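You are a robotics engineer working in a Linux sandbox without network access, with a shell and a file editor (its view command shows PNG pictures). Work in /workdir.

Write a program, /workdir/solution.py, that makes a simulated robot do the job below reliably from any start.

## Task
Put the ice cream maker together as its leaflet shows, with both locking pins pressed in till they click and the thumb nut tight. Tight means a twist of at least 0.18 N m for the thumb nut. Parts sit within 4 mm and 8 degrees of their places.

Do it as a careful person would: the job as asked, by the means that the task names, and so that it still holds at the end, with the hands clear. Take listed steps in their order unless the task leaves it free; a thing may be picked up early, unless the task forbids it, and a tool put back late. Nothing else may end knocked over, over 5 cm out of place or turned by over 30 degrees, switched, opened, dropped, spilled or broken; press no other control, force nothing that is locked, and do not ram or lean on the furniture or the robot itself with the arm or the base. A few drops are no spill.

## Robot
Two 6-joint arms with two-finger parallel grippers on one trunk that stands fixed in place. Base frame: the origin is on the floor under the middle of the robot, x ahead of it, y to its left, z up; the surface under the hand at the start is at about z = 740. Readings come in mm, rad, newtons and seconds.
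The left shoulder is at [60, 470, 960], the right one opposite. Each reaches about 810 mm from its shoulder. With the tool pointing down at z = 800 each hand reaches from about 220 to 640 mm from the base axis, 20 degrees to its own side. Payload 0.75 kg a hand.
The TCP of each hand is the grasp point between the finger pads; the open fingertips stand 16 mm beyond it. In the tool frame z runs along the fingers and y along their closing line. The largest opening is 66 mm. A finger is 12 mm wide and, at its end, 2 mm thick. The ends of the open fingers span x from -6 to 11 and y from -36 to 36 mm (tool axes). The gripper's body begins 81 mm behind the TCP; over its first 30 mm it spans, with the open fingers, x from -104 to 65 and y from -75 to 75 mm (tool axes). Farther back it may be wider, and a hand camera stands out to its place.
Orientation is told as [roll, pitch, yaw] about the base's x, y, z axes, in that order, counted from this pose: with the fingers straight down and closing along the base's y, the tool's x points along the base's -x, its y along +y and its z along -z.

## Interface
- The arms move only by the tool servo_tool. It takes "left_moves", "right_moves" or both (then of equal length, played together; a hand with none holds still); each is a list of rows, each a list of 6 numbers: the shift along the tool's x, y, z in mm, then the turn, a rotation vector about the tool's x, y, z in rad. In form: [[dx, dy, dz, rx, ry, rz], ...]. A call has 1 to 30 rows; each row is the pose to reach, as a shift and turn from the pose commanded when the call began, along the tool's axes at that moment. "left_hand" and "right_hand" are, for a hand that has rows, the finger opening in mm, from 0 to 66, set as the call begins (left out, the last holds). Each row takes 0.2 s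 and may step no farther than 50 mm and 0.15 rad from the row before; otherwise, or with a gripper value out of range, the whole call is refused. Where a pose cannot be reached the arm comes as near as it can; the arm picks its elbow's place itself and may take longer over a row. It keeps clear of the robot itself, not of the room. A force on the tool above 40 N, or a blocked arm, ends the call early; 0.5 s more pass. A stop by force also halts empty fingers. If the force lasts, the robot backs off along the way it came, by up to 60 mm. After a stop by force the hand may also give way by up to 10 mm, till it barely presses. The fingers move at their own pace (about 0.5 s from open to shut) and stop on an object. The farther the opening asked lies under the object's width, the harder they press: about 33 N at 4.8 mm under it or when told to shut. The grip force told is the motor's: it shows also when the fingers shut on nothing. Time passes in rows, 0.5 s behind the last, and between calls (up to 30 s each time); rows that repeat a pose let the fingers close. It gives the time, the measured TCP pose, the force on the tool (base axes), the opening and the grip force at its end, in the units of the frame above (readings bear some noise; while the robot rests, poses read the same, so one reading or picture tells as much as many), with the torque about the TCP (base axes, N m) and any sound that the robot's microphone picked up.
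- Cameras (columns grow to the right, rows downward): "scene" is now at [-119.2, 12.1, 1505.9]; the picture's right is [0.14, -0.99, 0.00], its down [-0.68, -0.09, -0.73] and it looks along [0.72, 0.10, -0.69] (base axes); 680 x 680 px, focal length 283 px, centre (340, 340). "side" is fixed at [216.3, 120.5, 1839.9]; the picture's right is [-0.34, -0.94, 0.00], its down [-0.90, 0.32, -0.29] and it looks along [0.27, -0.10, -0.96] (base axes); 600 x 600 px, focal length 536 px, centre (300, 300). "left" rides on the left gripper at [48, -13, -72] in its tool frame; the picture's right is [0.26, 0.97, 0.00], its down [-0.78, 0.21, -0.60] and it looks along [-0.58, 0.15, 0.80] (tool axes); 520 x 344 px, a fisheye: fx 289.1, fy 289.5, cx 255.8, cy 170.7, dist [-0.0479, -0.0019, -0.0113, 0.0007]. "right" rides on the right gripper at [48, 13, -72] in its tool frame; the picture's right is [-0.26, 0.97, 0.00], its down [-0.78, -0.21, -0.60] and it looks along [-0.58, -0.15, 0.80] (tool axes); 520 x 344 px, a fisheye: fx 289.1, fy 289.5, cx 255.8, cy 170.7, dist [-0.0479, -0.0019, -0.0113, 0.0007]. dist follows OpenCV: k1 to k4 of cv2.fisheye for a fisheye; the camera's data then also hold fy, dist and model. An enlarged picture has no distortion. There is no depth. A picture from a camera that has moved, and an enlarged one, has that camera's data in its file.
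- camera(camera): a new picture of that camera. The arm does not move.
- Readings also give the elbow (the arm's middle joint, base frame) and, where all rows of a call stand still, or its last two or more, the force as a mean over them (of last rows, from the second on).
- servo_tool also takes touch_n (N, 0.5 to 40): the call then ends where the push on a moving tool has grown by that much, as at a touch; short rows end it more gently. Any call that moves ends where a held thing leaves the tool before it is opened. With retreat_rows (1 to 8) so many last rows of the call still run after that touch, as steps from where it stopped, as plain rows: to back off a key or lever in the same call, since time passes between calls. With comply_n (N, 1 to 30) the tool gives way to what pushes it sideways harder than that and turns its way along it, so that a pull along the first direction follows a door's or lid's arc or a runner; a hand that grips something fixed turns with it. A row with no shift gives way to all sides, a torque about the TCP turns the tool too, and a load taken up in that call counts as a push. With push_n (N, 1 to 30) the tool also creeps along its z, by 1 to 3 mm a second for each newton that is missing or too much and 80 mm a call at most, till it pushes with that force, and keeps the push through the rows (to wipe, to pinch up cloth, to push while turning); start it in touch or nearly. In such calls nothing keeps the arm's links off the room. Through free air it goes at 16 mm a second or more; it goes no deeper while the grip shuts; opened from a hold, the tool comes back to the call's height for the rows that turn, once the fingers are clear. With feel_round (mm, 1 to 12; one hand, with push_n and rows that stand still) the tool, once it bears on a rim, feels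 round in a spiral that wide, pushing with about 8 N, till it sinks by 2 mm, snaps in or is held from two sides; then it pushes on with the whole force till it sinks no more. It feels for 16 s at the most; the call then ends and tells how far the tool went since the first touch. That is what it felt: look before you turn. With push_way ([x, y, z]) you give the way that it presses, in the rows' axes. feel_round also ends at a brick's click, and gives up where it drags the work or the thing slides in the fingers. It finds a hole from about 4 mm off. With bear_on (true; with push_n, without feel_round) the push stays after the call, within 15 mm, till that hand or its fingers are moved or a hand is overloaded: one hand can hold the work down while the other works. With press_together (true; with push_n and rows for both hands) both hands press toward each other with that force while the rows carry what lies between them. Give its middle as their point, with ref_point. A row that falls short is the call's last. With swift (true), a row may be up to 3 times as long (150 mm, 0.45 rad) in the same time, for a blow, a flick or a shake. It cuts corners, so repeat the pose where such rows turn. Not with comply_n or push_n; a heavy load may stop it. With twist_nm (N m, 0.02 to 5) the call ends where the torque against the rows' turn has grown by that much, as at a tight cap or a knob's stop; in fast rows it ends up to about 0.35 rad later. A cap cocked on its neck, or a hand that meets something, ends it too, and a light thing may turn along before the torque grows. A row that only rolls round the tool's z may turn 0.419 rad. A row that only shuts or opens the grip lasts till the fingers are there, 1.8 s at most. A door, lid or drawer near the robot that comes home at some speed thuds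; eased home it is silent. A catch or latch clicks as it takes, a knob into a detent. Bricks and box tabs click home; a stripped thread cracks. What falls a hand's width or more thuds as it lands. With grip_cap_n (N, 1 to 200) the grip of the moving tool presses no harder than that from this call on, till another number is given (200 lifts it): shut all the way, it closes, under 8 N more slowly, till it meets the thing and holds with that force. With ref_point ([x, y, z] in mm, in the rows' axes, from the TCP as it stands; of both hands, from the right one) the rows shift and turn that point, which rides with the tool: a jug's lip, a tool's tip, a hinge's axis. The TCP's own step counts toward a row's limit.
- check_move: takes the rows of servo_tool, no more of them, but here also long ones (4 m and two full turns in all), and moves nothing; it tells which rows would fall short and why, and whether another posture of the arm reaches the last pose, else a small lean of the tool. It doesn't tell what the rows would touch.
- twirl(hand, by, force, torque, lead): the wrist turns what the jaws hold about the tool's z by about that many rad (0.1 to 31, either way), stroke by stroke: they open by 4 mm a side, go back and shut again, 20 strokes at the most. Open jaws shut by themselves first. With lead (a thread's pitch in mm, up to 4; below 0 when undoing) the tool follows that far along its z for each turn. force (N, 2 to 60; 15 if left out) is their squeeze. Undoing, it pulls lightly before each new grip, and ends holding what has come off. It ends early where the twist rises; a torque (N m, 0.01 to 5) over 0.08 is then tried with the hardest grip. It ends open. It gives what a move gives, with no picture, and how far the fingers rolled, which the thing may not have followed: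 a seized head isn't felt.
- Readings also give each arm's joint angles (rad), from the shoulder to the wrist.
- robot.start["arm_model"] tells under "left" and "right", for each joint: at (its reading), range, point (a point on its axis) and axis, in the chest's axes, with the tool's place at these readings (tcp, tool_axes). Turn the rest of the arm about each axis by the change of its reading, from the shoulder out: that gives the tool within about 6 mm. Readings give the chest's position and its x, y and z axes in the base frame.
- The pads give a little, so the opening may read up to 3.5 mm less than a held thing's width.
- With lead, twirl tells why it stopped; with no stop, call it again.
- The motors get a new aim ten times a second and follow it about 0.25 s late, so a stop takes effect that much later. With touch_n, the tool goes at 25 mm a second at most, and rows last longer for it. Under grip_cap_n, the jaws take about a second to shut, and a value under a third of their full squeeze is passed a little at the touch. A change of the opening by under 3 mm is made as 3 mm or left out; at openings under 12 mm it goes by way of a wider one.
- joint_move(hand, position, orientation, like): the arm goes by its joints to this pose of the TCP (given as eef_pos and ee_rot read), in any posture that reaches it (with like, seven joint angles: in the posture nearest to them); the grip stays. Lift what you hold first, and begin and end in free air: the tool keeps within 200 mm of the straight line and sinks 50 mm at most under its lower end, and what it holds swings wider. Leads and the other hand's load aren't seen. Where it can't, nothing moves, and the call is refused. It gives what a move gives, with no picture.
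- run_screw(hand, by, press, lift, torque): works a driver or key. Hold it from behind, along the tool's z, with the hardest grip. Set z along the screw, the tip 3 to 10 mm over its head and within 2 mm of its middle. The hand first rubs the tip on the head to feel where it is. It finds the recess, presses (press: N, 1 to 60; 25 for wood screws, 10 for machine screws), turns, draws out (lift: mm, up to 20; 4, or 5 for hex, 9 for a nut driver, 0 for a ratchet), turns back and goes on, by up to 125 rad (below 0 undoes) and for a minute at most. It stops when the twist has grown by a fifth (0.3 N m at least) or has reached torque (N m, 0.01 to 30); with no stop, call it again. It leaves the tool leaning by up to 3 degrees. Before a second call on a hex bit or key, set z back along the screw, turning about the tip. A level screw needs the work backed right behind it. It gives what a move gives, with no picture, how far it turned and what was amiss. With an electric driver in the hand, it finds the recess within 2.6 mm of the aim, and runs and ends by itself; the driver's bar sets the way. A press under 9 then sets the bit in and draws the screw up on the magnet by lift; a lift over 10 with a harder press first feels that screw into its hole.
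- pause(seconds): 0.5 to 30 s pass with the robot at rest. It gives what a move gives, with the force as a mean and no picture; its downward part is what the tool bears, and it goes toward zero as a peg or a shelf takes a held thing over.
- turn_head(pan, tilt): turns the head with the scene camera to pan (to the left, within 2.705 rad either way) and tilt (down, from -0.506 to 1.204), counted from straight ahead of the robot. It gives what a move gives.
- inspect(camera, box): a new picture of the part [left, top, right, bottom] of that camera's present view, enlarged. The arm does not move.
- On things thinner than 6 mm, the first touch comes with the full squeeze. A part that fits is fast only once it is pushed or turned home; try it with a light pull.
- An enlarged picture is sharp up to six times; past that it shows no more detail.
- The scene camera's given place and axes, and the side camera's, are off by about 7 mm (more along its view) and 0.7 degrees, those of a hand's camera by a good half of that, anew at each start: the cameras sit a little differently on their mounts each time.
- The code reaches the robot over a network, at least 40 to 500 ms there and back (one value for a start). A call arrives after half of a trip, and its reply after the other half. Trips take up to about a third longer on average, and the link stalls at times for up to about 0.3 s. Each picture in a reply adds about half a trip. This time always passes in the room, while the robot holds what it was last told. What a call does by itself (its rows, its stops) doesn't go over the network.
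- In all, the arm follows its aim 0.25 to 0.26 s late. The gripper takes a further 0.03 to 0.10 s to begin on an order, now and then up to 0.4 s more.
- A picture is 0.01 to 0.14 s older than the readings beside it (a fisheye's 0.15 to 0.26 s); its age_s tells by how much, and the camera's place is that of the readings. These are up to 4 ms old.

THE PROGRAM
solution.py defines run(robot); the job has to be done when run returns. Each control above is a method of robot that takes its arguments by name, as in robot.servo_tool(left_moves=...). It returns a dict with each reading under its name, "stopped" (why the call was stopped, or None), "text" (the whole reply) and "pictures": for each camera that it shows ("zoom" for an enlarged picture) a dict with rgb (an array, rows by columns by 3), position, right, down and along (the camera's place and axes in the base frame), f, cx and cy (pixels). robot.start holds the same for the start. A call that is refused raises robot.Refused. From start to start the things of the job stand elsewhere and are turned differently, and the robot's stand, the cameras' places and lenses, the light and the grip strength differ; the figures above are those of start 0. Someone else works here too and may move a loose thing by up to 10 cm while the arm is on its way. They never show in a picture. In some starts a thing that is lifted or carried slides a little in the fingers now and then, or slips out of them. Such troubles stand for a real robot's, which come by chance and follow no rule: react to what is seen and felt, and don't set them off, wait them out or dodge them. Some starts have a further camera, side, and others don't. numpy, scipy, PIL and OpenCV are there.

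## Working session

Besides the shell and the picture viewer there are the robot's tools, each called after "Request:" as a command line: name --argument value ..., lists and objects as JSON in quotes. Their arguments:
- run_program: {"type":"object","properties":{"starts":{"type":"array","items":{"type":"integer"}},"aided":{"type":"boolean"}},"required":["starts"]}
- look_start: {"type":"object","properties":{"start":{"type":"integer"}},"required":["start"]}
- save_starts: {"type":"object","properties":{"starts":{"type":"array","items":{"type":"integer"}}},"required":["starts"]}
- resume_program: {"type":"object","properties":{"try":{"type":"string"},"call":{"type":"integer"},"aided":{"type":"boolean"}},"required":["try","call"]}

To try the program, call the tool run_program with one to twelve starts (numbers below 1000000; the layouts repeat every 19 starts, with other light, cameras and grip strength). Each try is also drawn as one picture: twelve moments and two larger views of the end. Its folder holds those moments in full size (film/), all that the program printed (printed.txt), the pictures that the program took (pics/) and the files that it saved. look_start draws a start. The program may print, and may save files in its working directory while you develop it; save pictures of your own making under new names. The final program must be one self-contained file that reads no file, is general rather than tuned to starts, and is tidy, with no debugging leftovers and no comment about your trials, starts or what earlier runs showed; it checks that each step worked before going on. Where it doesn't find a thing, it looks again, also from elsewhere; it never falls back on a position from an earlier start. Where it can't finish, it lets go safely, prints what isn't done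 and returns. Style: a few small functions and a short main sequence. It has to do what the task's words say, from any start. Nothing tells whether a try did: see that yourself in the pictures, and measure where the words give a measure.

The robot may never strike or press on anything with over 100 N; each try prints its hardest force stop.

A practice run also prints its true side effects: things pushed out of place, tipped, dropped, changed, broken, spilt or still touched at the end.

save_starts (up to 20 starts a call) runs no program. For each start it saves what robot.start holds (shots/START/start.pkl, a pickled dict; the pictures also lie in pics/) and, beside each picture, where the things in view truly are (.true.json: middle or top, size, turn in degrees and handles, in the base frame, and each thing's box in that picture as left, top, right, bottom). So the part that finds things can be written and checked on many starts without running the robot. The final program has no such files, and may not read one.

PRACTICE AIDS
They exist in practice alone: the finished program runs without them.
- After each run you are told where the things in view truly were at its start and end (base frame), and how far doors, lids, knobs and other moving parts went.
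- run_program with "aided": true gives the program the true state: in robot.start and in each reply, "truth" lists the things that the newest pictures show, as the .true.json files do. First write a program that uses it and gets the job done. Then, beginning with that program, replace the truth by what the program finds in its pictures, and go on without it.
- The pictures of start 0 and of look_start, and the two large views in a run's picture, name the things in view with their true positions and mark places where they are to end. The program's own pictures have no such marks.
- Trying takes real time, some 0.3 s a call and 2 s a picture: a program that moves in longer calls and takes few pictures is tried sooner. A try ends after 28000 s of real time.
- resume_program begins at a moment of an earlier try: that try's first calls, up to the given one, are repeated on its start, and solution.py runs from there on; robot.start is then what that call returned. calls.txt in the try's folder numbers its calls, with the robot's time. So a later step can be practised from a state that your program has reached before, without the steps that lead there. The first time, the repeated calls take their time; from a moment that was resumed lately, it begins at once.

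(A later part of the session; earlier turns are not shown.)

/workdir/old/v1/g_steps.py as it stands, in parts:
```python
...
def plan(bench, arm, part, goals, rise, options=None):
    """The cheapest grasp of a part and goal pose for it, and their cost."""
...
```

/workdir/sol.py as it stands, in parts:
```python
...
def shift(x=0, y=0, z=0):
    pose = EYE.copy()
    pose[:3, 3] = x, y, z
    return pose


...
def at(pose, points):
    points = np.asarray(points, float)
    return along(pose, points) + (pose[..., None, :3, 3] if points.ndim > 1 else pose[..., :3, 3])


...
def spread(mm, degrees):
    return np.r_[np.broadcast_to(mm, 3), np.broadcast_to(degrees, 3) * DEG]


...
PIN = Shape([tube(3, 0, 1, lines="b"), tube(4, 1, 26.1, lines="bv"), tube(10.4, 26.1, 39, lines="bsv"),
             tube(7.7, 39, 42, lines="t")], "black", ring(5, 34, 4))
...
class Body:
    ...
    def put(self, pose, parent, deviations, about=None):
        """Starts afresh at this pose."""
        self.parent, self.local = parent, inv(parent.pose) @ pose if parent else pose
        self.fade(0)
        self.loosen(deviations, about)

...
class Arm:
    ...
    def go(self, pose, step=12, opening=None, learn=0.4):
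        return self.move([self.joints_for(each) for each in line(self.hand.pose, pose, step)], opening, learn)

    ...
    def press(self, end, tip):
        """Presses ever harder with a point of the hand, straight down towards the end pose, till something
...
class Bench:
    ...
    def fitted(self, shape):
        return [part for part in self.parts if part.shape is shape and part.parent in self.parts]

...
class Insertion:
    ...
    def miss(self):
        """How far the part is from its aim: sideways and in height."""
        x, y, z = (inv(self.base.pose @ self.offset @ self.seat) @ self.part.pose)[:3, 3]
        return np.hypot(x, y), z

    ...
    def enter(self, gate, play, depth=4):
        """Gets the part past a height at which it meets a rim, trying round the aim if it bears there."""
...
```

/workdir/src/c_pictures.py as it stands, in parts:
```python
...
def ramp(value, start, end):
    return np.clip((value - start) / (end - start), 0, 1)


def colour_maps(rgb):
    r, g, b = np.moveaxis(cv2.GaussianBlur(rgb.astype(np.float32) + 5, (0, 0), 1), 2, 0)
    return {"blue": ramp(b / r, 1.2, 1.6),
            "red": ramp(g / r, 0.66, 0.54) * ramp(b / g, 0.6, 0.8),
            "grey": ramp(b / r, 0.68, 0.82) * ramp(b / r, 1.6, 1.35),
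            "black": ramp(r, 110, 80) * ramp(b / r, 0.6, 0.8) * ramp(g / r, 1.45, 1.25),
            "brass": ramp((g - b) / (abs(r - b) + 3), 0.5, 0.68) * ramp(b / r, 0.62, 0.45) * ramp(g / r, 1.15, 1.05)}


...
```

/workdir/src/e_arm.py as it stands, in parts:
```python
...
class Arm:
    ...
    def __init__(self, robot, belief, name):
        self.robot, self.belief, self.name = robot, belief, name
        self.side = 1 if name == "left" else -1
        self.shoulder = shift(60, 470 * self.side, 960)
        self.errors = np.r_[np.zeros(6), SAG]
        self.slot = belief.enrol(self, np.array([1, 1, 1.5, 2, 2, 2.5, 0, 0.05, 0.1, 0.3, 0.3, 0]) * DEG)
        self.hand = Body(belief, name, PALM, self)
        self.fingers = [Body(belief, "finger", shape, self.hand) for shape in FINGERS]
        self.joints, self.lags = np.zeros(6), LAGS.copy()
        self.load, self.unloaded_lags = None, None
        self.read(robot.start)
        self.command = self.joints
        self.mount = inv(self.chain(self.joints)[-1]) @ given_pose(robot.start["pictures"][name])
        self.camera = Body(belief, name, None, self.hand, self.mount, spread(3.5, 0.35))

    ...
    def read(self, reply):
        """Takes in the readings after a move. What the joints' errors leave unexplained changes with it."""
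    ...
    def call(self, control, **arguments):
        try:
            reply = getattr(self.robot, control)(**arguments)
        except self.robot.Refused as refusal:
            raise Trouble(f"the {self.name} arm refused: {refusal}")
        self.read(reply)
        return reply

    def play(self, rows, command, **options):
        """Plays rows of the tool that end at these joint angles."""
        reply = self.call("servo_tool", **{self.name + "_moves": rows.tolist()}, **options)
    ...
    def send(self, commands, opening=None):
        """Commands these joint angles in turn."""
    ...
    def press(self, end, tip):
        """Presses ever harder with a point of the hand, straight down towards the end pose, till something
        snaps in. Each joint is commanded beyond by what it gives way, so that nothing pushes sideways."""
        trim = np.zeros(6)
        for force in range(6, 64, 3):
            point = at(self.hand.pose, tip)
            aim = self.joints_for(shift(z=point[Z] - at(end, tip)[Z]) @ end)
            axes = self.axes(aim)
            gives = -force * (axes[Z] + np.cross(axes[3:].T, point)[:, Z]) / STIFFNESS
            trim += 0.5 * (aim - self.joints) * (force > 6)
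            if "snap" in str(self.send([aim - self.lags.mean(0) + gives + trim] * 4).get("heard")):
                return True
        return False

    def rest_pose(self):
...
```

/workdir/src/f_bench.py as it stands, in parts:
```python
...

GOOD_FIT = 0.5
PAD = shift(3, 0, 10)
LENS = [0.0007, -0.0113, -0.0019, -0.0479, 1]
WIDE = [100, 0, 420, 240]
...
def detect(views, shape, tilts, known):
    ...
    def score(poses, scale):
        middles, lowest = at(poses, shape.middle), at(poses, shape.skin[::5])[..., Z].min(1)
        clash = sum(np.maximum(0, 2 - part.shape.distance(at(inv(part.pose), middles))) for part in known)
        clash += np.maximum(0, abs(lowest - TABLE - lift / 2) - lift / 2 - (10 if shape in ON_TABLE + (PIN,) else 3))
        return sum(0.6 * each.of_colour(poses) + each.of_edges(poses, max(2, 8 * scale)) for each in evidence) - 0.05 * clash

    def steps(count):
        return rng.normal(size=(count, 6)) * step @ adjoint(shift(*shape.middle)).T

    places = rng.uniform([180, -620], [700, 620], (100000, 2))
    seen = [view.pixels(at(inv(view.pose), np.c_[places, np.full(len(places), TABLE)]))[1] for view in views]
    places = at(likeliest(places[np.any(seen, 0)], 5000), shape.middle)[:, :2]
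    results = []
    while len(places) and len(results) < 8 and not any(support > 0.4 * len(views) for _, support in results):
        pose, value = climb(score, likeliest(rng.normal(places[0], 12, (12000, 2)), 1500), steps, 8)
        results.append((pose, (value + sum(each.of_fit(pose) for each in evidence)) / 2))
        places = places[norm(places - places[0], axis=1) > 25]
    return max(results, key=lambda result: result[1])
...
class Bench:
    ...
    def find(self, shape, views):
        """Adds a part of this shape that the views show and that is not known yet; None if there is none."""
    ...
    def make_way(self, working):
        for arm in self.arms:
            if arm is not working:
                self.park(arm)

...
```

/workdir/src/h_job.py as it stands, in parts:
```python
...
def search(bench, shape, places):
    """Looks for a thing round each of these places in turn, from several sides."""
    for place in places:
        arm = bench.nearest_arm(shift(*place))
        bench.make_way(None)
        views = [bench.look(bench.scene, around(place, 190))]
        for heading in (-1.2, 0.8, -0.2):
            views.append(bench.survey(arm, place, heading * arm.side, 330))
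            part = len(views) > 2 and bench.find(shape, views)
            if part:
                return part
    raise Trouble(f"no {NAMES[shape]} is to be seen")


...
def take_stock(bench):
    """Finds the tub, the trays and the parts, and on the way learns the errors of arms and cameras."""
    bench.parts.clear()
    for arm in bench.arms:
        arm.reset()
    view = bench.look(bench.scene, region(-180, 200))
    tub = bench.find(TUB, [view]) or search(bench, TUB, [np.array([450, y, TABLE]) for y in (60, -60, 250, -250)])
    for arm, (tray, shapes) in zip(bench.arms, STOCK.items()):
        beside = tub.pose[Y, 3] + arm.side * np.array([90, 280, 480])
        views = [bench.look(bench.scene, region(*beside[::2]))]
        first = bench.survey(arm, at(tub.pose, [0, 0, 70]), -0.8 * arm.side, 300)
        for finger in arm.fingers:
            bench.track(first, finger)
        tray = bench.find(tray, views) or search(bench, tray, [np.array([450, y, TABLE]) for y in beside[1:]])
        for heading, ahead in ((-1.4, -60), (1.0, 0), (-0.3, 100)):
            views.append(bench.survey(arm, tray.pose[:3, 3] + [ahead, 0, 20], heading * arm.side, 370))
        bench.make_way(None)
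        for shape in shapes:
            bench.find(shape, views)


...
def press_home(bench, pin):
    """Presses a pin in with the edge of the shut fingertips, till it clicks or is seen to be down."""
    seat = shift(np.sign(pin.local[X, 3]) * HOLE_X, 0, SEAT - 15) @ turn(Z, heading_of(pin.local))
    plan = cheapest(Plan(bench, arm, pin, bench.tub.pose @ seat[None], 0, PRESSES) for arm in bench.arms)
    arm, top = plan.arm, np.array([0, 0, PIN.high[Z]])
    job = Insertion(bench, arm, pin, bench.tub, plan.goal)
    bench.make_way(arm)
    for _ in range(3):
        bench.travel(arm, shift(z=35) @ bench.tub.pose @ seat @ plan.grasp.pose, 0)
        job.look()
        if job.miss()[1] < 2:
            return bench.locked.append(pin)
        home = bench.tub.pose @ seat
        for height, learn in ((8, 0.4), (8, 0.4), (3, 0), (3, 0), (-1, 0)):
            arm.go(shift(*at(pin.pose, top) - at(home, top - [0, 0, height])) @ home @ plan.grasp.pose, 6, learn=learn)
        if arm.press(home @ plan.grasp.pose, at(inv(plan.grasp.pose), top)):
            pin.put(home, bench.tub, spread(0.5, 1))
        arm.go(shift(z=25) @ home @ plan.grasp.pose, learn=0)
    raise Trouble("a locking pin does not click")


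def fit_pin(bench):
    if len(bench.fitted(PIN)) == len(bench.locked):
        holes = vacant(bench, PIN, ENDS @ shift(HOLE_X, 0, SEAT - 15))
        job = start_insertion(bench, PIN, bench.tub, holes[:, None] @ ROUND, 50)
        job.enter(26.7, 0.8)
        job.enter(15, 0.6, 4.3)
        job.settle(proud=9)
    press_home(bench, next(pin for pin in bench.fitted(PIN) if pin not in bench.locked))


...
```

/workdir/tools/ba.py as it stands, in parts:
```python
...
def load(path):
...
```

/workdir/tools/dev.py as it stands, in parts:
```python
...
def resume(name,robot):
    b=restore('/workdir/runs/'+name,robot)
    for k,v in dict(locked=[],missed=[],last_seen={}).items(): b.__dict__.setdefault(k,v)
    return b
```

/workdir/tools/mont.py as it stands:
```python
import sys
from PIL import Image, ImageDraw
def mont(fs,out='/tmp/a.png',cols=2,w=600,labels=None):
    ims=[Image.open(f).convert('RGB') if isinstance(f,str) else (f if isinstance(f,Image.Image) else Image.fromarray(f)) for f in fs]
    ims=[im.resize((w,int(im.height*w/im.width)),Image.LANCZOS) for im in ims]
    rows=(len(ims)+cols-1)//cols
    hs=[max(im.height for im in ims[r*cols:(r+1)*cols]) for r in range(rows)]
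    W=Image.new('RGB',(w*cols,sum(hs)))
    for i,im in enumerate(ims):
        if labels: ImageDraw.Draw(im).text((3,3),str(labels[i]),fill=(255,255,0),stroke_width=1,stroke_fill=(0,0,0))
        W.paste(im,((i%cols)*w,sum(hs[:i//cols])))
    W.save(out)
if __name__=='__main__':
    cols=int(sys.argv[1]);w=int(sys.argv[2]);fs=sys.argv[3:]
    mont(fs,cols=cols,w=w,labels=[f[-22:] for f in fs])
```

View /tmp/a.png

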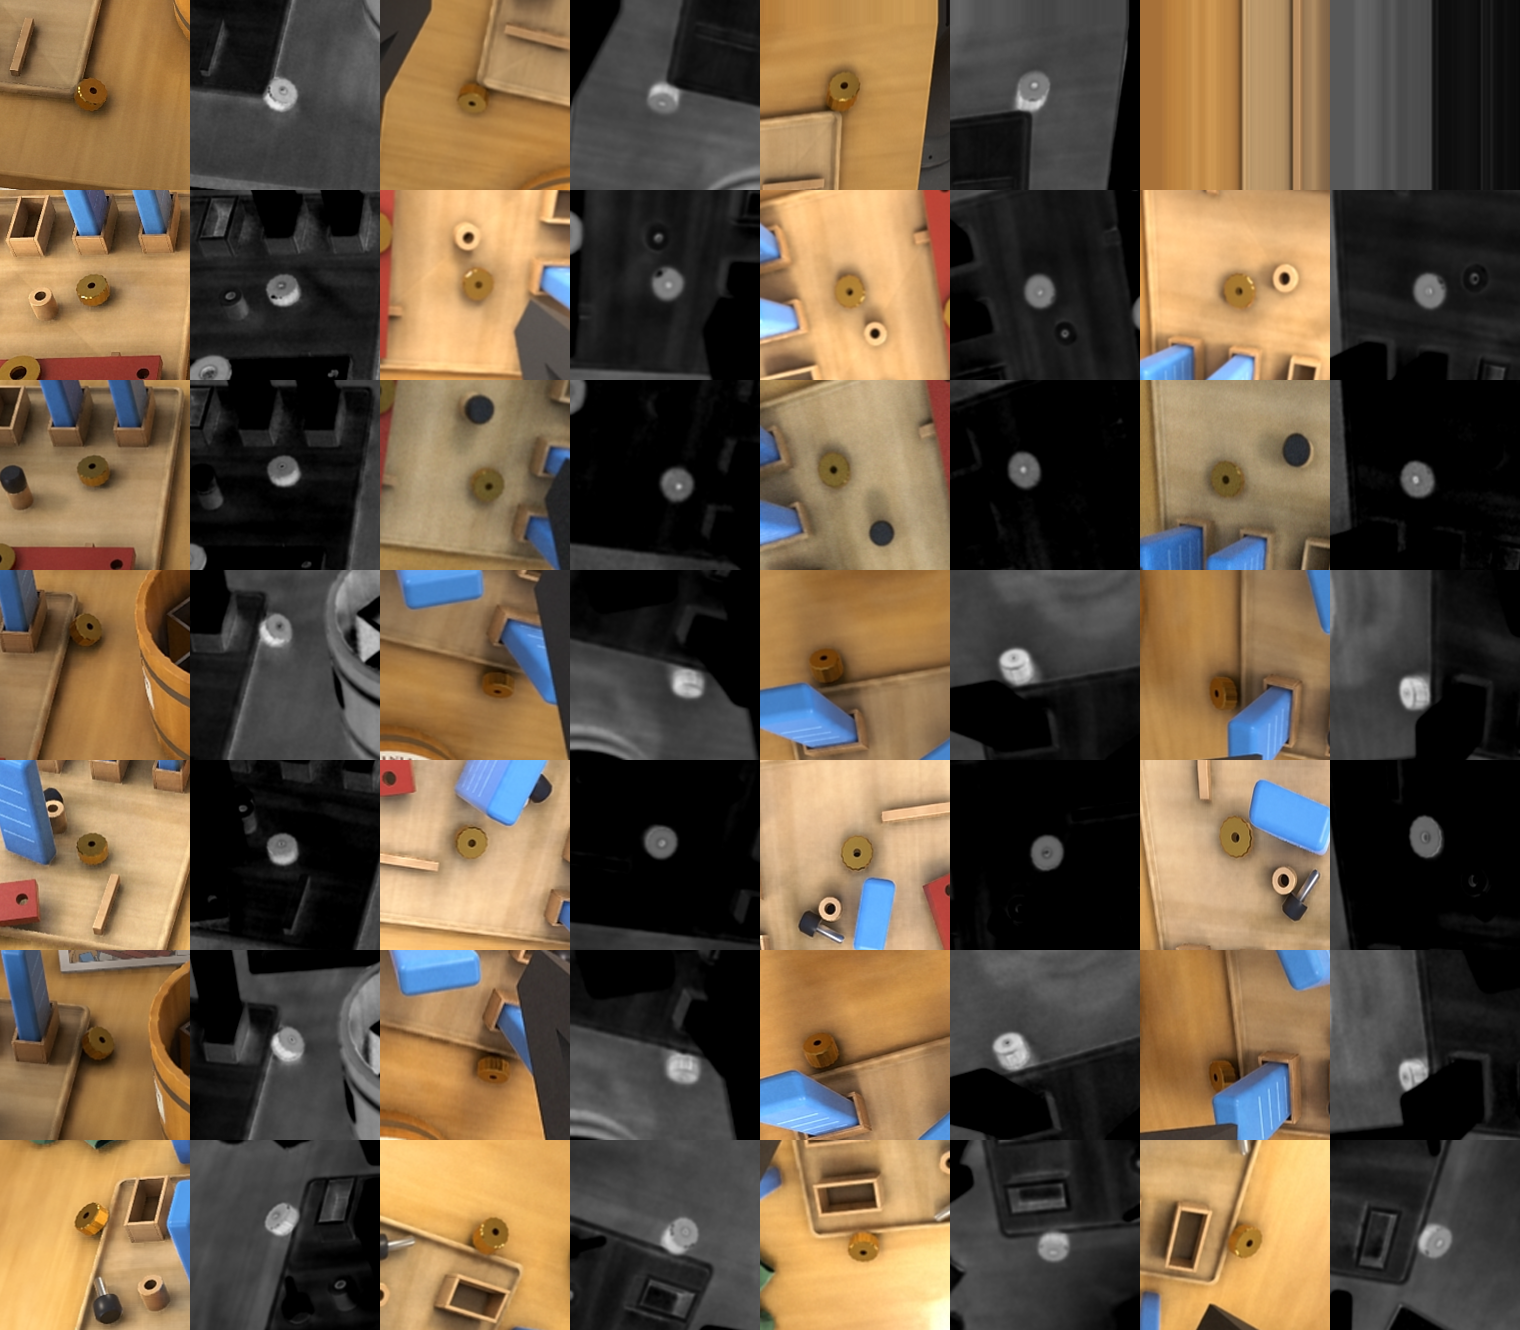

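```bash
cd /workdir && cp -r src old/src_ctx$(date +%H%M) && python3 - <<'E'
import re
def sub(f,a,b,n=1):
    s=open('src/'+f).read();assert s.count(a)>=1,(f,a);open('src/'+f,'w').write(s.replace(a,b,n))
sub('c_pictures.py','''(0, 0), 1), 2, 0)
    return {''','''(0, 0), 1), 2, 0)
    yellower = cv2.morphologyEx(-np.minimum(b / g, 0.7), cv2.MORPH_TOPHAT, np.ones((51, 51)))
    return {''')
sub('c_pictures.py','''"brass": ramp((g - b) / (abs(r - b) + 3), 0.5, 0.68) * ramp(b / r, 0.62, 0.45) * ramp(g / r, 1.15, 1.05)}''','''"brass": ramp(yellower, 0.08, 0.18) * ramp(b / g, 0.6, 0.5)}''')
sub('f_bench.py','''        clash += np.maximum(0, abs(lowest''','''        clash += np.maximum(0, middles[:, X] - FARTHEST)
        clash += np.maximum(0, abs(lowest''')
sub('f_bench.py','''rng.uniform([180, -620], [700, 620]''','''rng.uniform([180, -620], [FARTHEST, 620]''')
sub('f_bench.py','''GOOD_FIT = 0.5
''','''GOOD_FIT = 0.5
FARTHEST = 685
''')
sub('h_job.py','''        bench.make_way(None)
        for shape in shapes:
            bench.find(shape, views)''','''        bench.make_way(None)
        bench.parts.remove(tray)
        for shape in [tray.shape] + shapes:
            bench.find(shape, views)''')
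sub('e_arm.py','''        self.load, self.unloaded_lags = None, None
''','''        self.load, self.unloaded_lags, self.clicked = None, None, False
''')
sub('e_arm.py','''        self.read(reply)
        return reply

    def play''','''        self.read(reply)
        self.clicked |= "snap" in str(reply.get("heard"))
        return reply

    def play''')
sub('e_arm.py','''            if "snap" in str(self.send([aim - self.lags.mean(0) + gives + trim] * 4).get("heard")):
                return True
        return False
''','''            if not self.clicked:
                self.send([aim - self.lags.mean(0) + gives + trim] * 4)
''')
E
grep -n "FARTHEST" src/*; sed -n 1,5p tools/build.py; ls shots | wc -l; python3 - <<'E'
import json,glob
for n in range(19):
    T={}
    for f in glob.glob('/workdir/shots/%d/pics/*.true.json'%n):
        for t in json.load(open(f))['things']: T[t['name'],tuple(t['centre'])]=t
    print(n,[(t['name'][:5],t['centre'],t['yaw'],t['tilt']) for t in T.values() if t['name'] in('locking pin','thumb nut','ice pack tray')],max(t['centre'][0] for t in T.values() if t['name'] in ('locking pin','thumb nut','dasher','hand crank','cream can lid','cross bar','ice pack','cream can')))
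E
```

```text
src/f_bench.py:4:FARTHEST = 685
src/f_bench.py:90:        clash += np.maximum(0, middles[:, X] - FARTHEST)
src/f_bench.py:97:    places = rng.uniform([180, -620], [FARTHEST, 620], (100000, 2))
import glob,sys
src=''.join(open(f).read() for f in sorted(glob.glob('/workdir/src/[a-z]_*.py')))
open('/workdir/sol.py','w').write(src)
extra=''.join('\n\n'+open(f).read() for f in sys.argv[1:])
open('/workdir/solution.py','w').write(src+extra)
19
0 [('locki', [466.0, 381.0, 757.0], 26.0, 90), ('locki', [494.0, 451.0, 756.0], 90.0, 90), ('thumb', [451.0, 286.0, 754.0], 180.0, 0), ('ice p', [457.0, 356.0, 755.0], -90.0, 0)] 629.0
1 [('locki', [534.0, 375.0, 756.0], 47.0, 90), ('locki', [620.0, 392.0, 748.0], 49.0, 77), ('thumb', [415.0, 235.0, 754.0], 180.0, 0), ('ice p', [420.0, 305.0, 755.0], -90.0, 0)] 620.0
2 [('locki', [401.0, 316.0, 756.0], 115.0, 90), ('locki', [268.0, 299.0, 748.0], -158.0, 77), ('thumb', [396.0, 252.0, 754.0], 171.0, 0), ('ice p', [420.0, 305.0, 755.0], -90.0, 0)] 603.0
3 [('locki', [475.0, 322.0, 757.0], -123.0, 90), ('locki', [609.0, 367.0, 753.0], -14.0, 100), ('thumb', [438.0, 262.0, 754.0], 91.0, 0), ('ice p', [470.0, 305.0, 755.0], -90.0, 0)] 646.0
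4 [('locki', [559.0, 325.0, 767.0], -97.0, 14), ('locki', [503.0, 333.0, 756.0], 38.0, 90), ('thumb', [553.0, 211.0, 751.0], -68.0, 40), ('ice p', [470.0, 355.0, 755.0], -90.0, 0)] 653.0
5 [('locki', [397.0, 398.0, 756.0], -144.0, 90), ('locki', [439.0, 386.0, 756.0], -71.0, 90), ('thumb', [325.0, 221.0, 751.0], -111.0, 25), ('ice p', [415.0, 356.0, 755.0], -93.0, 0)] 593.0
6 [('locki', [505.0, 321.0, 756.0], -46.0, 90), ('locki', [448.0, 402.0, 757.0], -1.0, 90), ('thumb', [493.0, 229.0, 754.0], 3.0, 0)] 652.0
7 [('locki', [375.0, 344.0, 756.0], 36.0, 90), ('locki', [445.0, 409.0, 756.0], 93.0, 90), ('thumb', [424.0, 311.0, 754.0], 57.0, 0), ('ice p', [420.0, 355.0, 755.0], -90.0, 0)] 594.0
8 [('locki', [604.0, 202.0, 748.0], 135.0, 77), ('locki', [415.0, 315.0, 756.0], 27.0, 90), ('thumb', [503.0, 346.0, 751.0], -13.0, 27), ('ice p', [420.0, 205.0, 755.0], -90.0, 0)] 604.0
9 [('locki', [343.0, 291.0, 756.0], -149.0, 90), ('locki', [448.0, 271.0, 757.0], 119.0, 90), ('thumb', [391.0, 185.0, 754.0], 86.0, 0), ('ice p', [420.0, 255.0, 755.0], -90.0, 0)] 605.0
10 [('locki', [512.0, 375.0, 756.0], 68.0, 90), ('locki', [438.0, 330.0, 756.0], 2.0, 90), ('thumb', [482.0, 261.0, 754.0], 147.0, 0)] 657.0
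11 [('locki', [607.0, 373.0, 754.0], 19.0, 101), ('locki', [606.0, 412.0, 754.0], 8.0, 104), ('thumb', [477.0, 281.0, 754.0], 110.0, 0), ('ice p', [470.0, 355.0, 755.0], -90.0, 0)] 629.0
12 [('locki', [483.0, 428.0, 756.0], 30.0, 90), ('locki', [630.0, 353.0, 748.0], 145.0, 77), ('thumb', [426.0, 304.0, 754.0], -22.0, 0), ('ice p', [456.0, 340.0, 755.0], -89.0, 0)] 640.0
13 [('locki', [595.0, 318.0, 749.0], 138.0, 76), ('locki', [454.0, 389.0, 756.0], -150.0, 90), ('thumb', [394.0, 277.0, 754.0], 87.0, 0), ('ice p', [420.0, 305.0, 755.0], -90.0, 0)] 595.0
14 [('locki', [399.0, 342.0, 756.0], -144.0, 90), ('locki', [585.0, 338.0, 748.0], -84.0, 77), ('thumb', [281.0, 119.0, 751.0], 148.0, 25), ('ice p', [420.0, 255.0, 755.0], -90.0, 0)] 585.0
15 [('locki', [556.0, 393.0, 756.0], -94.0, 90), ('locki', [431.0, 303.0, 756.0], 136.0, 90), ('thumb', [341.0, 164.0, 751.0], 23.0, 25)] 656.0
16 [('locki', [288.0, 367.0, 756.0], -177.0, 110), ('locki', [255.0, 344.0, 749.0], -69.0, 76), ('thumb', [430.0, 265.0, 754.0], 81.0, 0), ('ice p', [420.0, 305.0, 755.0], -90.0, 0)] 603.0
17 [('locki', [218.0, 372.0, 751.0], -161.0, 90), ('locki', [438.0, 296.0, 756.0], 150.0, 90), ('thumb', [415.0, 235.0, 754.0], 180.0, 0), ('ice p', [420.0, 305.0, 755.0], -90.0, 0)] 596.0
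18 [('locki', [401.0, 393.0, 756.0], -123.0, 90), ('locki', [415.0, 305.0, 767.0], 180.0, 0), ('thumb', [442.0, 244.0, 754.0], -42.0, 0), ('ice p', [420.0, 305.0, 755.0], -90.0, 0)] 608.0
```

```bash
cd /workdir && python3 - <<'E'
def sub(f,a,b,n=1):
    s=open('src/'+f).read();assert s.count(a)>=1,(f,a);open('src/'+f,'w').write(s.replace(a,b,n))
sub('h_job.py','''        if job.miss()[1] < 2:
            return bench.locked.append(pin)
''','''        if job.miss()[1] < 2:
            return
''')
sub('h_job.py','''        if arm.press(home @ plan.grasp.pose, at(inv(plan.grasp.pose), top)):
            pin.put(home, bench.tub, spread(0.5, 1))
        arm.go(shift(z=25) @ home @ plan.grasp.pose, learn=0)
''','''        arm.press(home @ plan.grasp.pose, at(inv(plan.grasp.pose), top))
        arm.go(shift(z=25) @ home @ plan.grasp.pose, learn=0)
        if arm.clicked:
            return pin.put(home, bench.tub, spread(0.5, 1))
''')
sub('h_job.py','''        job.enter(26.7, 0.8)
''','''        for arm in bench.arms:
            arm.clicked = False
        job.enter(26.7, 0.8)
''')
sub('h_job.py','''    press_home(bench, next(pin for pin in bench.fitted(PIN) if pin not in bench.locked))
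''','''    pin, = [pin for pin in bench.fitted(PIN) if pin not in bench.locked]
    if not any(arm.clicked for arm in bench.arms):
        press_home(bench, pin)
    bench.locked.append(pin)
''')
s=open('tools/dev.py').read()
s=s.replace('''    return b
''','''    for a in b.arms: a.__dict__.setdefault('clicked',False)
    return b
''');open('tools/dev.py','w').write(s)
E
grep -n "locking\|Trouble\|CHECKP" runs/027_start53/log.txt | sed -n 1,60p | cut -c1-200
```

```text
41:[14 34 79] detect locking pin 4 3.03 [430. 306. 755.] tilt 87 3.6s
42:[14 34 80]   pic 2 scene f1180 locking pin 0.90 [-0.7 -0.4  0.7 -0.4 -0.5  0.1]
43:[14 34 80]   pic 4 left f339 locking pin 0.86 [ 0.4  0.7 -0.5 -0.2  0.1 -0. ]
44:[14 34 80]   pic 5 left f339 locking pin 0.91 [ 0.3  0.6 -0.3  0.2 -0.1  0. ]
45:[14 34 80]   pic 6 left f339 locking pin 0.93 [ 0.2  0.2 -0.1  0.6 -0.3  0.1]
46:[14 34 98] detect locking pin 4 1.12 [556. 400. 766.] tilt 107 18.0s
47:[14 34 98]   pic 2 scene f1180 locking pin 0.67 [ -2.5  -1.5   4.3 -10.4   5.5  -0.8]
48:[14 34 98]   pic 4 left f339 locking pin 0.75 [-1.  -0.5 -0.7  0.2  0.8  0.5]
49:[14 34 98]   pic 5 left f339 locking pin 0.65 [ 0.1 -0.5 -0.1  0.7  0.5  0.6]
50:[14 34 98]   pic 6 left f339 locking pin 0.71 [ 0.   0.1  0.1 -0.3 -0.1 -0.2]
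88:[25 92 177] CHECKPOINT 0_25 call 25
157:[70 180 344] CHECKPOINT 1_70 call 70
209:[103 241 467] CHECKPOINT 2_103 call 103
259:[135 303 580] CHECKPOINT 3_135 call 135
305:[166 353 686] CHECKPOINT 4_166 call 166
349:[195 402 785] CHECKPOINT 5_195 call 195
413:[237 473 913] CHECKPOINT 6_237 call 237
484:[280 540 1038] CHECKPOINT 7_280 call 280
554:[327 620 1212] CHECKPOINT 8_327 call 327
555:[327 620 1213] plan left locking pin [418. 292. 755.] cost 14.45 w 20.40 30.40 pitch 80 q [-0.2  0.5  2.1 -1.   0.4 -0.1] [-0.5  0.6  1.8 -1.3  1.6  2.4] 1.1s
556:[327 620 1215] plan left locking pin [576. 404. 764.] cost 8.54 w 20.40 25.40 pitch 80 q [ 0.1  0.6  1.8 -0.8  0.7 -2.4] [-0.5  0.6  1.8 -1.3  1.6  2.4] 1.8s
557:[327 620 1216] plan left locking pin [576. 404. 764.] cost 6.21 w 20.40 25.40 pitch 90 q [ 0.1  0.7  1.6 -0.6  0.9  0.5] [-0.6  0.7  1.6  0.2  0.9 -0.2] 1.2s
560:[329 631 1237]   pic 86 left f856 locking pin 0.65 [ 2.1 -0.3  0.7 -0.9 -2.6 -0. ]
563:[331 634 1242]   pic 87 left f1142 locking pin 0.79 [ 0.8 -0.9  0.6 -0.8 -1.   0.1]
568:[335 646 1268] Trouble: the locking pin is not well in the hand
569:[335 646 1268] CHECKPOINT trouble_335 call 335
576:[343 656 1290] CHECKPOINT 8_343 call 343
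577:[343 656 1291] plan left locking pin [418. 292. 755.] cost 18.47 w 20.40 25.40 pitch 80 q [-0.2  0.5  2.2 -1.5  0.4  0.4] [-0.5  0.6  1.9 -1.4  1.5  2.5] 1.7s
578:[343 656 1294] plan left locking pin [574. 401. 765.] cost 4.54 w 20.40 30.40 pitch 70 q [ 0.1  0.6  1.9 -1.2  0.5  1.1] [-0.5  0.5  1.8 -1.2  1.4 -0.8] 2.3s
581:[345 665 1305]   pic 91 left f919 locking pin 0.93 [ 1.7 -3.9  2.8 -2.5  5.7 -0.3]
582:[345 665 1306] plan left locking pin [418. 292. 755.] cost 16.69 w 20.40 25.40 pitch 80 q [-0.2  0.5  2.2 -1.5  0.4  0.4] [-0.5  0.6  1.9 -1.4  1.5  2.5] 1.0s
583:[345 665 1308] plan left locking pin [571. 399. 760.] cost 12.36 w 20.40 30.40 pitch 80 q [-0.4  0.7  1.6  0.6  0.9  2.4] [-0.5  0.6  1.9 -1.4  1.5  2.5] 1.8s
584:[345 665 1311] plan left locking pin [571. 399. 760.] cost 10.79 w 20.40 30.40 pitch 80 q [-0.4  0.7  1.6  0.6  0.9 -0.7] [-0.6  0.6  1.7  0.2  0.7 -1.1] 2.5s
587:[348 682 1337]   pic 92 left f737 locking pin 0.79 [ 1.7 -1.7 -4.6  0.3  0.6 -0. ]
590:[350 684 1343]   pic 93 left f874 locking pin 0.89 [ 0.8  0.2 -0.5  0.   0.5 -0. ]
597:[356 696 1371] Trouble: the left hand does not get to its place
598:[356 696 1371] CHECKPOINT trouble_356 call 356
605:[365 710 1396] CHECKPOINT 8_365 call 365
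606:[365 710 1398] plan left locking pin [418. 292. 755.] cost 18.72 w 20.40 30.40 pitch 60 q [-0.1  0.6  1.9 -0.9  0.8 -0.1] [-1.4  0.4  1.9  1.2  1.2 -2.2] 2.3s
607:[365 710 1400] plan left locking pin [574. 398. 760.] cost 7.31 w 20.40 30.40 pitch 70 q [-0.1  0.6  1.8 -0.   0.4 -0.2] [-0.5  0.5  1.9 -1.3  1.3 -0.8] 1.5s
608:[365 710 1401] plan left locking pin [574. 398. 760.] cost 6.18 w 20.40 30.40 pitch 90 q [-0.1  0.7  1.5 -0.1  0.9 -0.1] [-0.5  0.6  1.6  0.   0.9  0. ] 1.4s
611:[367 721 1412]   pic 97 left f748 locking pin 0.86 [-4.6 -3.4 -0.2 -8.6  5.3  0. ]
612:[367 721 1414] plan left locking pin [418. 292. 755.] cost 18.68 w 20.40 30.40 pitch 70 q [-0.2  0.5  2.  -0.7  0.7 -0.4] [-1.4  0.5  1.8  1.2  1.4 -2.3] 2.1s
613:[367 721 1416] plan left locking pin [574. 400. 751.] cost 4.11 w 20.40 30.40 pitch 70 q [-0.2  0.7  1.6  0.1  0.7 -0.3] [-0.5  0.5  1.8 -1.2  1.4 -0.8] 1.7s
616:[369 728 1424]   pic 98 left f757 locking pin 0.77 [-0.2 -0.1 -0.3 -0.1  0.7  0.1]
619:[371 730 1428]   pic 99 left f1013 locking pin 0.88 [-1.  -1.  -1.5 -0.3 -0.6 -0.1]
623:[374 736 1440] Trouble: the locking pin is not well in the hand
624:[374 736 1440] CHECKPOINT trouble_374 call 374
631:[382 746 1457] CHECKPOINT 8_382 call 382
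632:[382 746 1459] plan left locking pin [418. 292. 755.] cost 19.02 w 20.40 30.40 pitch 60 q [-0.1  0.6  1.8 -0.6  1.   2.6] [-1.4  0.4  1.9  1.2  1.2  0.9] 2.3s
633:[382 746 1461] plan left locking pin [575. 400. 749.] cost 5.82 w 20.40 30.40 pitch 60 q [-0.2  0.6  1.8  0.3  0.4  2.7] [-0.6  0.5  1.8 -1.1  1.3  2.2] 1.3s
636:[385 758 1477]   pic 103 left f701 locking pin 0.79 [ 0.3  1.2  1.7 -0.5  0.9  0.1]
639:[387 761 1484]   pic 104 left f875 locking pin 0.78 [-0.1  1.1  0.5 -0.  -0.  -0. ]
642:[389 766 1492] Trouble: the locking pin is not well in the hand
643:[389 766 1492] CHECKPOINT trouble_389 call 389
650:[398 780 1517] CHECKPOINT 8_398 call 398
651:[398 780 1518] plan left locking pin [418. 292. 755.] cost 18.61 w 20.40 30.40 pitch 70 q [-0.2  0.5  2.  -0.7  0.7 -0.4] [-1.4  0.5  1.8  1.2  1.4 -2.3] 2.0s
652:[398 780 1520] plan left locking pin [574. 401. 751.] cost 8.91 w 20.40 30.40 pitch 70 q [-0.2  0.7  1.6  0.1  0.7 -0.3] [-0.5  0.5  1.8 -1.2  1.4 -0.8] 1.5s
653:[398 780 1521] plan left locking pin [574. 401. 751.] cost 4.53 w 20.40 30.40 pitch 90 q [-0.2  0.9  1.2  0.   1.3 -0.2] [-0.6  0.6  1.6  0.2  0.9 -0.2] 1.3s
656:[400 790 1536]   pic 108 left f740 locking pin 0.83 [-0.6 -0.5  0.1 -0.6  1.2  0.1]
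```

```bash
cd /workdir && grep -n "locking\|Trouble\|CHECKP" runs/027_start61/log.txt | tail -60 | cut -c1-200
```

```text
597:[352 714 1398] SINK locking pin (22.7,) True [-0.1  0.6 21.9  0.2  0.1 -0. ]
603:[357 721 1416] AIM locking pin (19, 0.6) [ 1.1  0.1 18.9  0.   0.  -0.1]
608:[361 726 1433] SINK locking pin (10.7,) True [ 0.2  0.4 10.5  0.4  0.2  0.1]
612:[364 731 1446] SINK locking pin (-4, 4) False [-0.5  1.1  9.4  0.4  0.2  0.1]
616:[368 735 1455]   pic 99 left f691 locking pin 0.71 [ 0.1  0.7  1.9  1.2 -1.1 -0.1]
618:[368 735 1456]   pic 100 scene f1729 locking pin 0.77 [-0.4 -0.6  0.9 -0.2  0.  -0. ]
619:[368 735 1456] LOOK locking pin [ 0.1  1.5 12.2  1.5 -0.9 -0.1] base [ 311.6    7.3  739.9    0.2   -0.2 -171.6] hand 
620:[368 735 1456] SEATED locking pin [ 0.1  1.5 12.2  1.5 -0.9 -0.1]
621:[368 735 1456] plan left locking pin [410.  21. 886.] cost 3.26 w 0 0 pitch 15 q [-0.9  0.6  1.1 -0.   1.2  0. ] [-0.9  0.6  1.1  0.   1.2 -0. ] 0.0s
622:[368 735 1456] plan right locking pin [410.  21. 886.] cost 4.29 w 0 0 pitch 15 q [ 1.   0.8  0.6 -0.   1.4  0. ] [ 1.   0.8  0.8 -0.   1.3  0. ] 0.0s
625:[372 744 1470]   pic 101 left f718 locking pin 0.65 [-0.3 -0.9 -0.8 -0.1  0.8  0.2]
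627:[372 744 1471]   pic 102 scene f1729 locking pin 0.75 [-0.3  0.2  0.2 -0.1  0.  -0.1]
628:[372 744 1471] LOOK locking pin [-0.6  1.4 12.3  1.3 -0.1  0.1] base [ 311.5    7.4  739.9    0.2   -0.2 -171.6] hand 
638:[390 770 1539]   pic 103 left f741 locking pin 0.54 [-0.3  0.6  0.6 -0.7 -0.7 -0. ]
640:[390 770 1540]   pic 104 scene f1714 locking pin 0.79 [ 0.3 -0.8  0.2  0.5  0.5  0.1]
641:[390 770 1540] LOOK locking pin [-0.1  0.1  0.8 -0.1 -0.1 -0. ] base [ 311.4    7.4  739.9    0.2   -0.2 -171.6] hand 
642:[390 770 1540] CHECKPOINT 10_390 call 390
648:[397 791 1569] detect locking pin 3 1.37 [548. 330. 755.] tilt 69 1.2s
649:[397 791 1569]   pic 105 scene f1699 locking pin 0.77 [  0.1   1.4   2.2 -12.4  13.6   6.2]
650:[397 791 1569]   pic 106 left f339 locking pin 0.52 [ 4.7  1.9 -0.8  0.1 -1.3  0.1]
651:[397 791 1569]   pic 107 left f339 locking pin 0.74 [ 0.3  0.1 -0.1 -0.1 -0.9  0.2]
652:[397 791 1570] plan left locking pin [530. 329. 748.] cost 10.77 w 20.40 25.40 pitch 60 q [-0.4  0.8  1.3  0.3  1.1  2.5] [-1.   0.3  2.1 -1.7  0.7 -0.9] 1.3s
653:[397 791 1571] plan left locking pin [530. 329. 748.] cost 8.63 w 20.40 25.40 pitch 60 q [-0.4  0.8  1.2  0.3  1.1 -0.7] [-0.7  0.6  1.9  0.9  0.7  1.3] 1.2s
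656:[399 799 1583]   pic 108 left f760 locking pin 0.60 [-0.3 -0.  -0.8 -0.5 -4.1  0.2]
659:[401 802 1588]   pic 109 left f944 locking pin 0.56 [ 0.1  0.1  0.6  0.7 -0.7  0.3]
663:[404 809 1600] Trouble: the locking pin is not well in the hand
664:[404 809 1600] CHECKPOINT trouble_404 call 404
671:[412 820 1618] CHECKPOINT 10_412 call 412
672:[412 820 1622] plan left locking pin [529. 329. 749.] cost 5.37 w 20.40 25.40 pitch 60 q [-0.3  0.8  1.3  0.1  1.1  2.8] [-1.   0.3  2.1 -1.7  0.7 -0.9] 3.9s
675:[415 833 1641]   pic 113 left f737 locking pin 0.30 [-0.  0. -0. -0. -0. -0.]
676:[415 833 1641] Trouble: the locking pin is not where it was
677:[415 833 1641] CHECKPOINT trouble_415 call 415
684:[424 848 1665] CHECKPOINT 10_424 call 424
689:[429 861 1682] detect locking pin 3 1.28 [547. 338. 756.] tilt 88 1.4s
690:[429 861 1682]   pic 117 scene f1670 locking pin 0.83 [-1.2  0.4  0.4 -3.  -5.2  0.8]
691:[429 861 1682]   pic 118 left f339 locking pin 0.64 [-0.   0.5 -0.4  0.3  0.2 -0. ]
692:[429 861 1682]   pic 119 left f339 locking pin 0.71 [-0.  -0.1  0.1  0.   0.1 -0. ]
693:[429 861 1684] plan left locking pin [527. 339. 756.] cost 13.86 w 20.40 30.40 pitch 80 q [-0.2  0.9  1.1 -0.1  1.3 -0.1] [-1.7  0.6  1.9  1.7  1.3 -2.5] 2.0s
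694:[429 861 1686] plan left locking pin [527. 339. 756.] cost 7.27 w 20.40 30.40 pitch 80 q [-0.2  0.9  1.1 -0.1  1.3 -0.1] [-0.3  0.5  1.9 -0.2  0.6 -2. ] 1.4s
697:[431 870 1695]   pic 120 left f665 locking pin 0.64 [ 0.2 -0.4  0.1  1.4 -0.9 -0. ]
700:[433 874 1699]   pic 121 left f809 locking pin 0.69 [-0.1  0.   0.  -0.3  0.4  0. ]
704:[436 880 1709] Trouble: the left arm stopped: stopped in row 6 (left hand): the force on the tool passed its limit at 40 N (the readings are from after the stop); the commanded pose is now the mea
705:[436 880 1709] CHECKPOINT trouble_436 call 436
712:[444 891 1723] CHECKPOINT 10_444 call 444
713:[444 891 1727] plan left locking pin [527. 339. 756.] cost 18.07 w 20.40 30.40 pitch 80 q [-0.4  1.   0.9  0.3  1.4 -0.4] [-1.7  0.6  1.8  1.5  1.4 -2.4] 3.8s
714:[444 891 1728] plan left locking pin [527. 339. 756.] cost 8.64 w 15.50 18.50 pitch 90 q [-0.2  0.8  1.3 -0.   1.  -1.7] [-0.7  0.7  1.7  0.6  1.   0.9] 0.9s
717:[446 902 1739]   pic 125 left f703 locking pin 0.88 [-0.5  1.9  6.3 -0.   0.1 -0. ]
718:[446 902 1743] plan left locking pin [533. 337. 757.] cost 19.37 w 20.40 30.40 pitch 80 q [-0.2  1.   1.  -0.1  1.3 -0.1] [-1.7  0.6  1.9  1.7  1.3 -2.5] 3.6s
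719:[446 902 1744] plan left locking pin [533. 337. 757.] cost 12.01 w 20.40 30.40 pitch 90 q [-0.3  0.8  1.3  0.1  1.   2.9] [-0.3  0.7  1.6 -0.1  1.   1. ] 1.0s
722:[449 919 1764]   pic 126 left f729 locking pin 0.82 [ 0.8  0.4  0.7  0.4 -0.6 -0. ]
725:[451 922 1768]   pic 127 left f964 locking pin 0.77 [ 0.1 -0.5  0.2  0.9  0.   0. ]
731:[456 932 1787] Trouble: the left arm stopped: stopped in row 6 (left hand): the force on the tool passed its limit at 40 N (the readings are from after the stop); the commanded pose is now the mea
732:[456 932 1787] CHECKPOINT trouble_456 call 456
739:[465 946 1806] CHECKPOINT 10_465 call 465
740:[465 946 1808] plan left locking pin [536. 337. 758.] cost 13.97 w 20.40 30.40 pitch 80 q [-0.3  1.   0.9  0.1  1.4 -0.2] [-1.7  0.6  1.8  1.5  1.4 -2.4] 1.6s
741:[465 946 1809] plan left locking pin [536. 337. 758.] cost 8.28 w 20.40 30.40 pitch 80 q [-0.3  1.   0.9  0.1  1.4 -0.2] [-0.2  0.4  2.1 -0.4  0.7 -1.8] 1.3s
744:[467 956 1819]   pic 131 left f662 locking pin 0.73 [-0.3  1.5 -0.7 -0.7  0.  -0. ]
747:[469 958 1824]   pic 132 left f811 locking pin 0.78 [-0.3  0.1 -0.7  0.1 -0.4 -0. ]
752:[473 967 1836] Trouble: the left arm stopped: stopped in row 6 (left hand): the force on the tool passed its limit at 40 N (the readings are from after the stop); the commanded pose is now the mea
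753:[473 967 1836] CHECKPOINT trouble_473 call 473
```

```bash
cd /workdir && python3 tools/mont.py 4 400 runs/027_start53/v0{86,87,91,93,98,99}.jpg runs/027_start61/v1{05,08,20,21,26,27}.jpg
```

```text
(no output)
```

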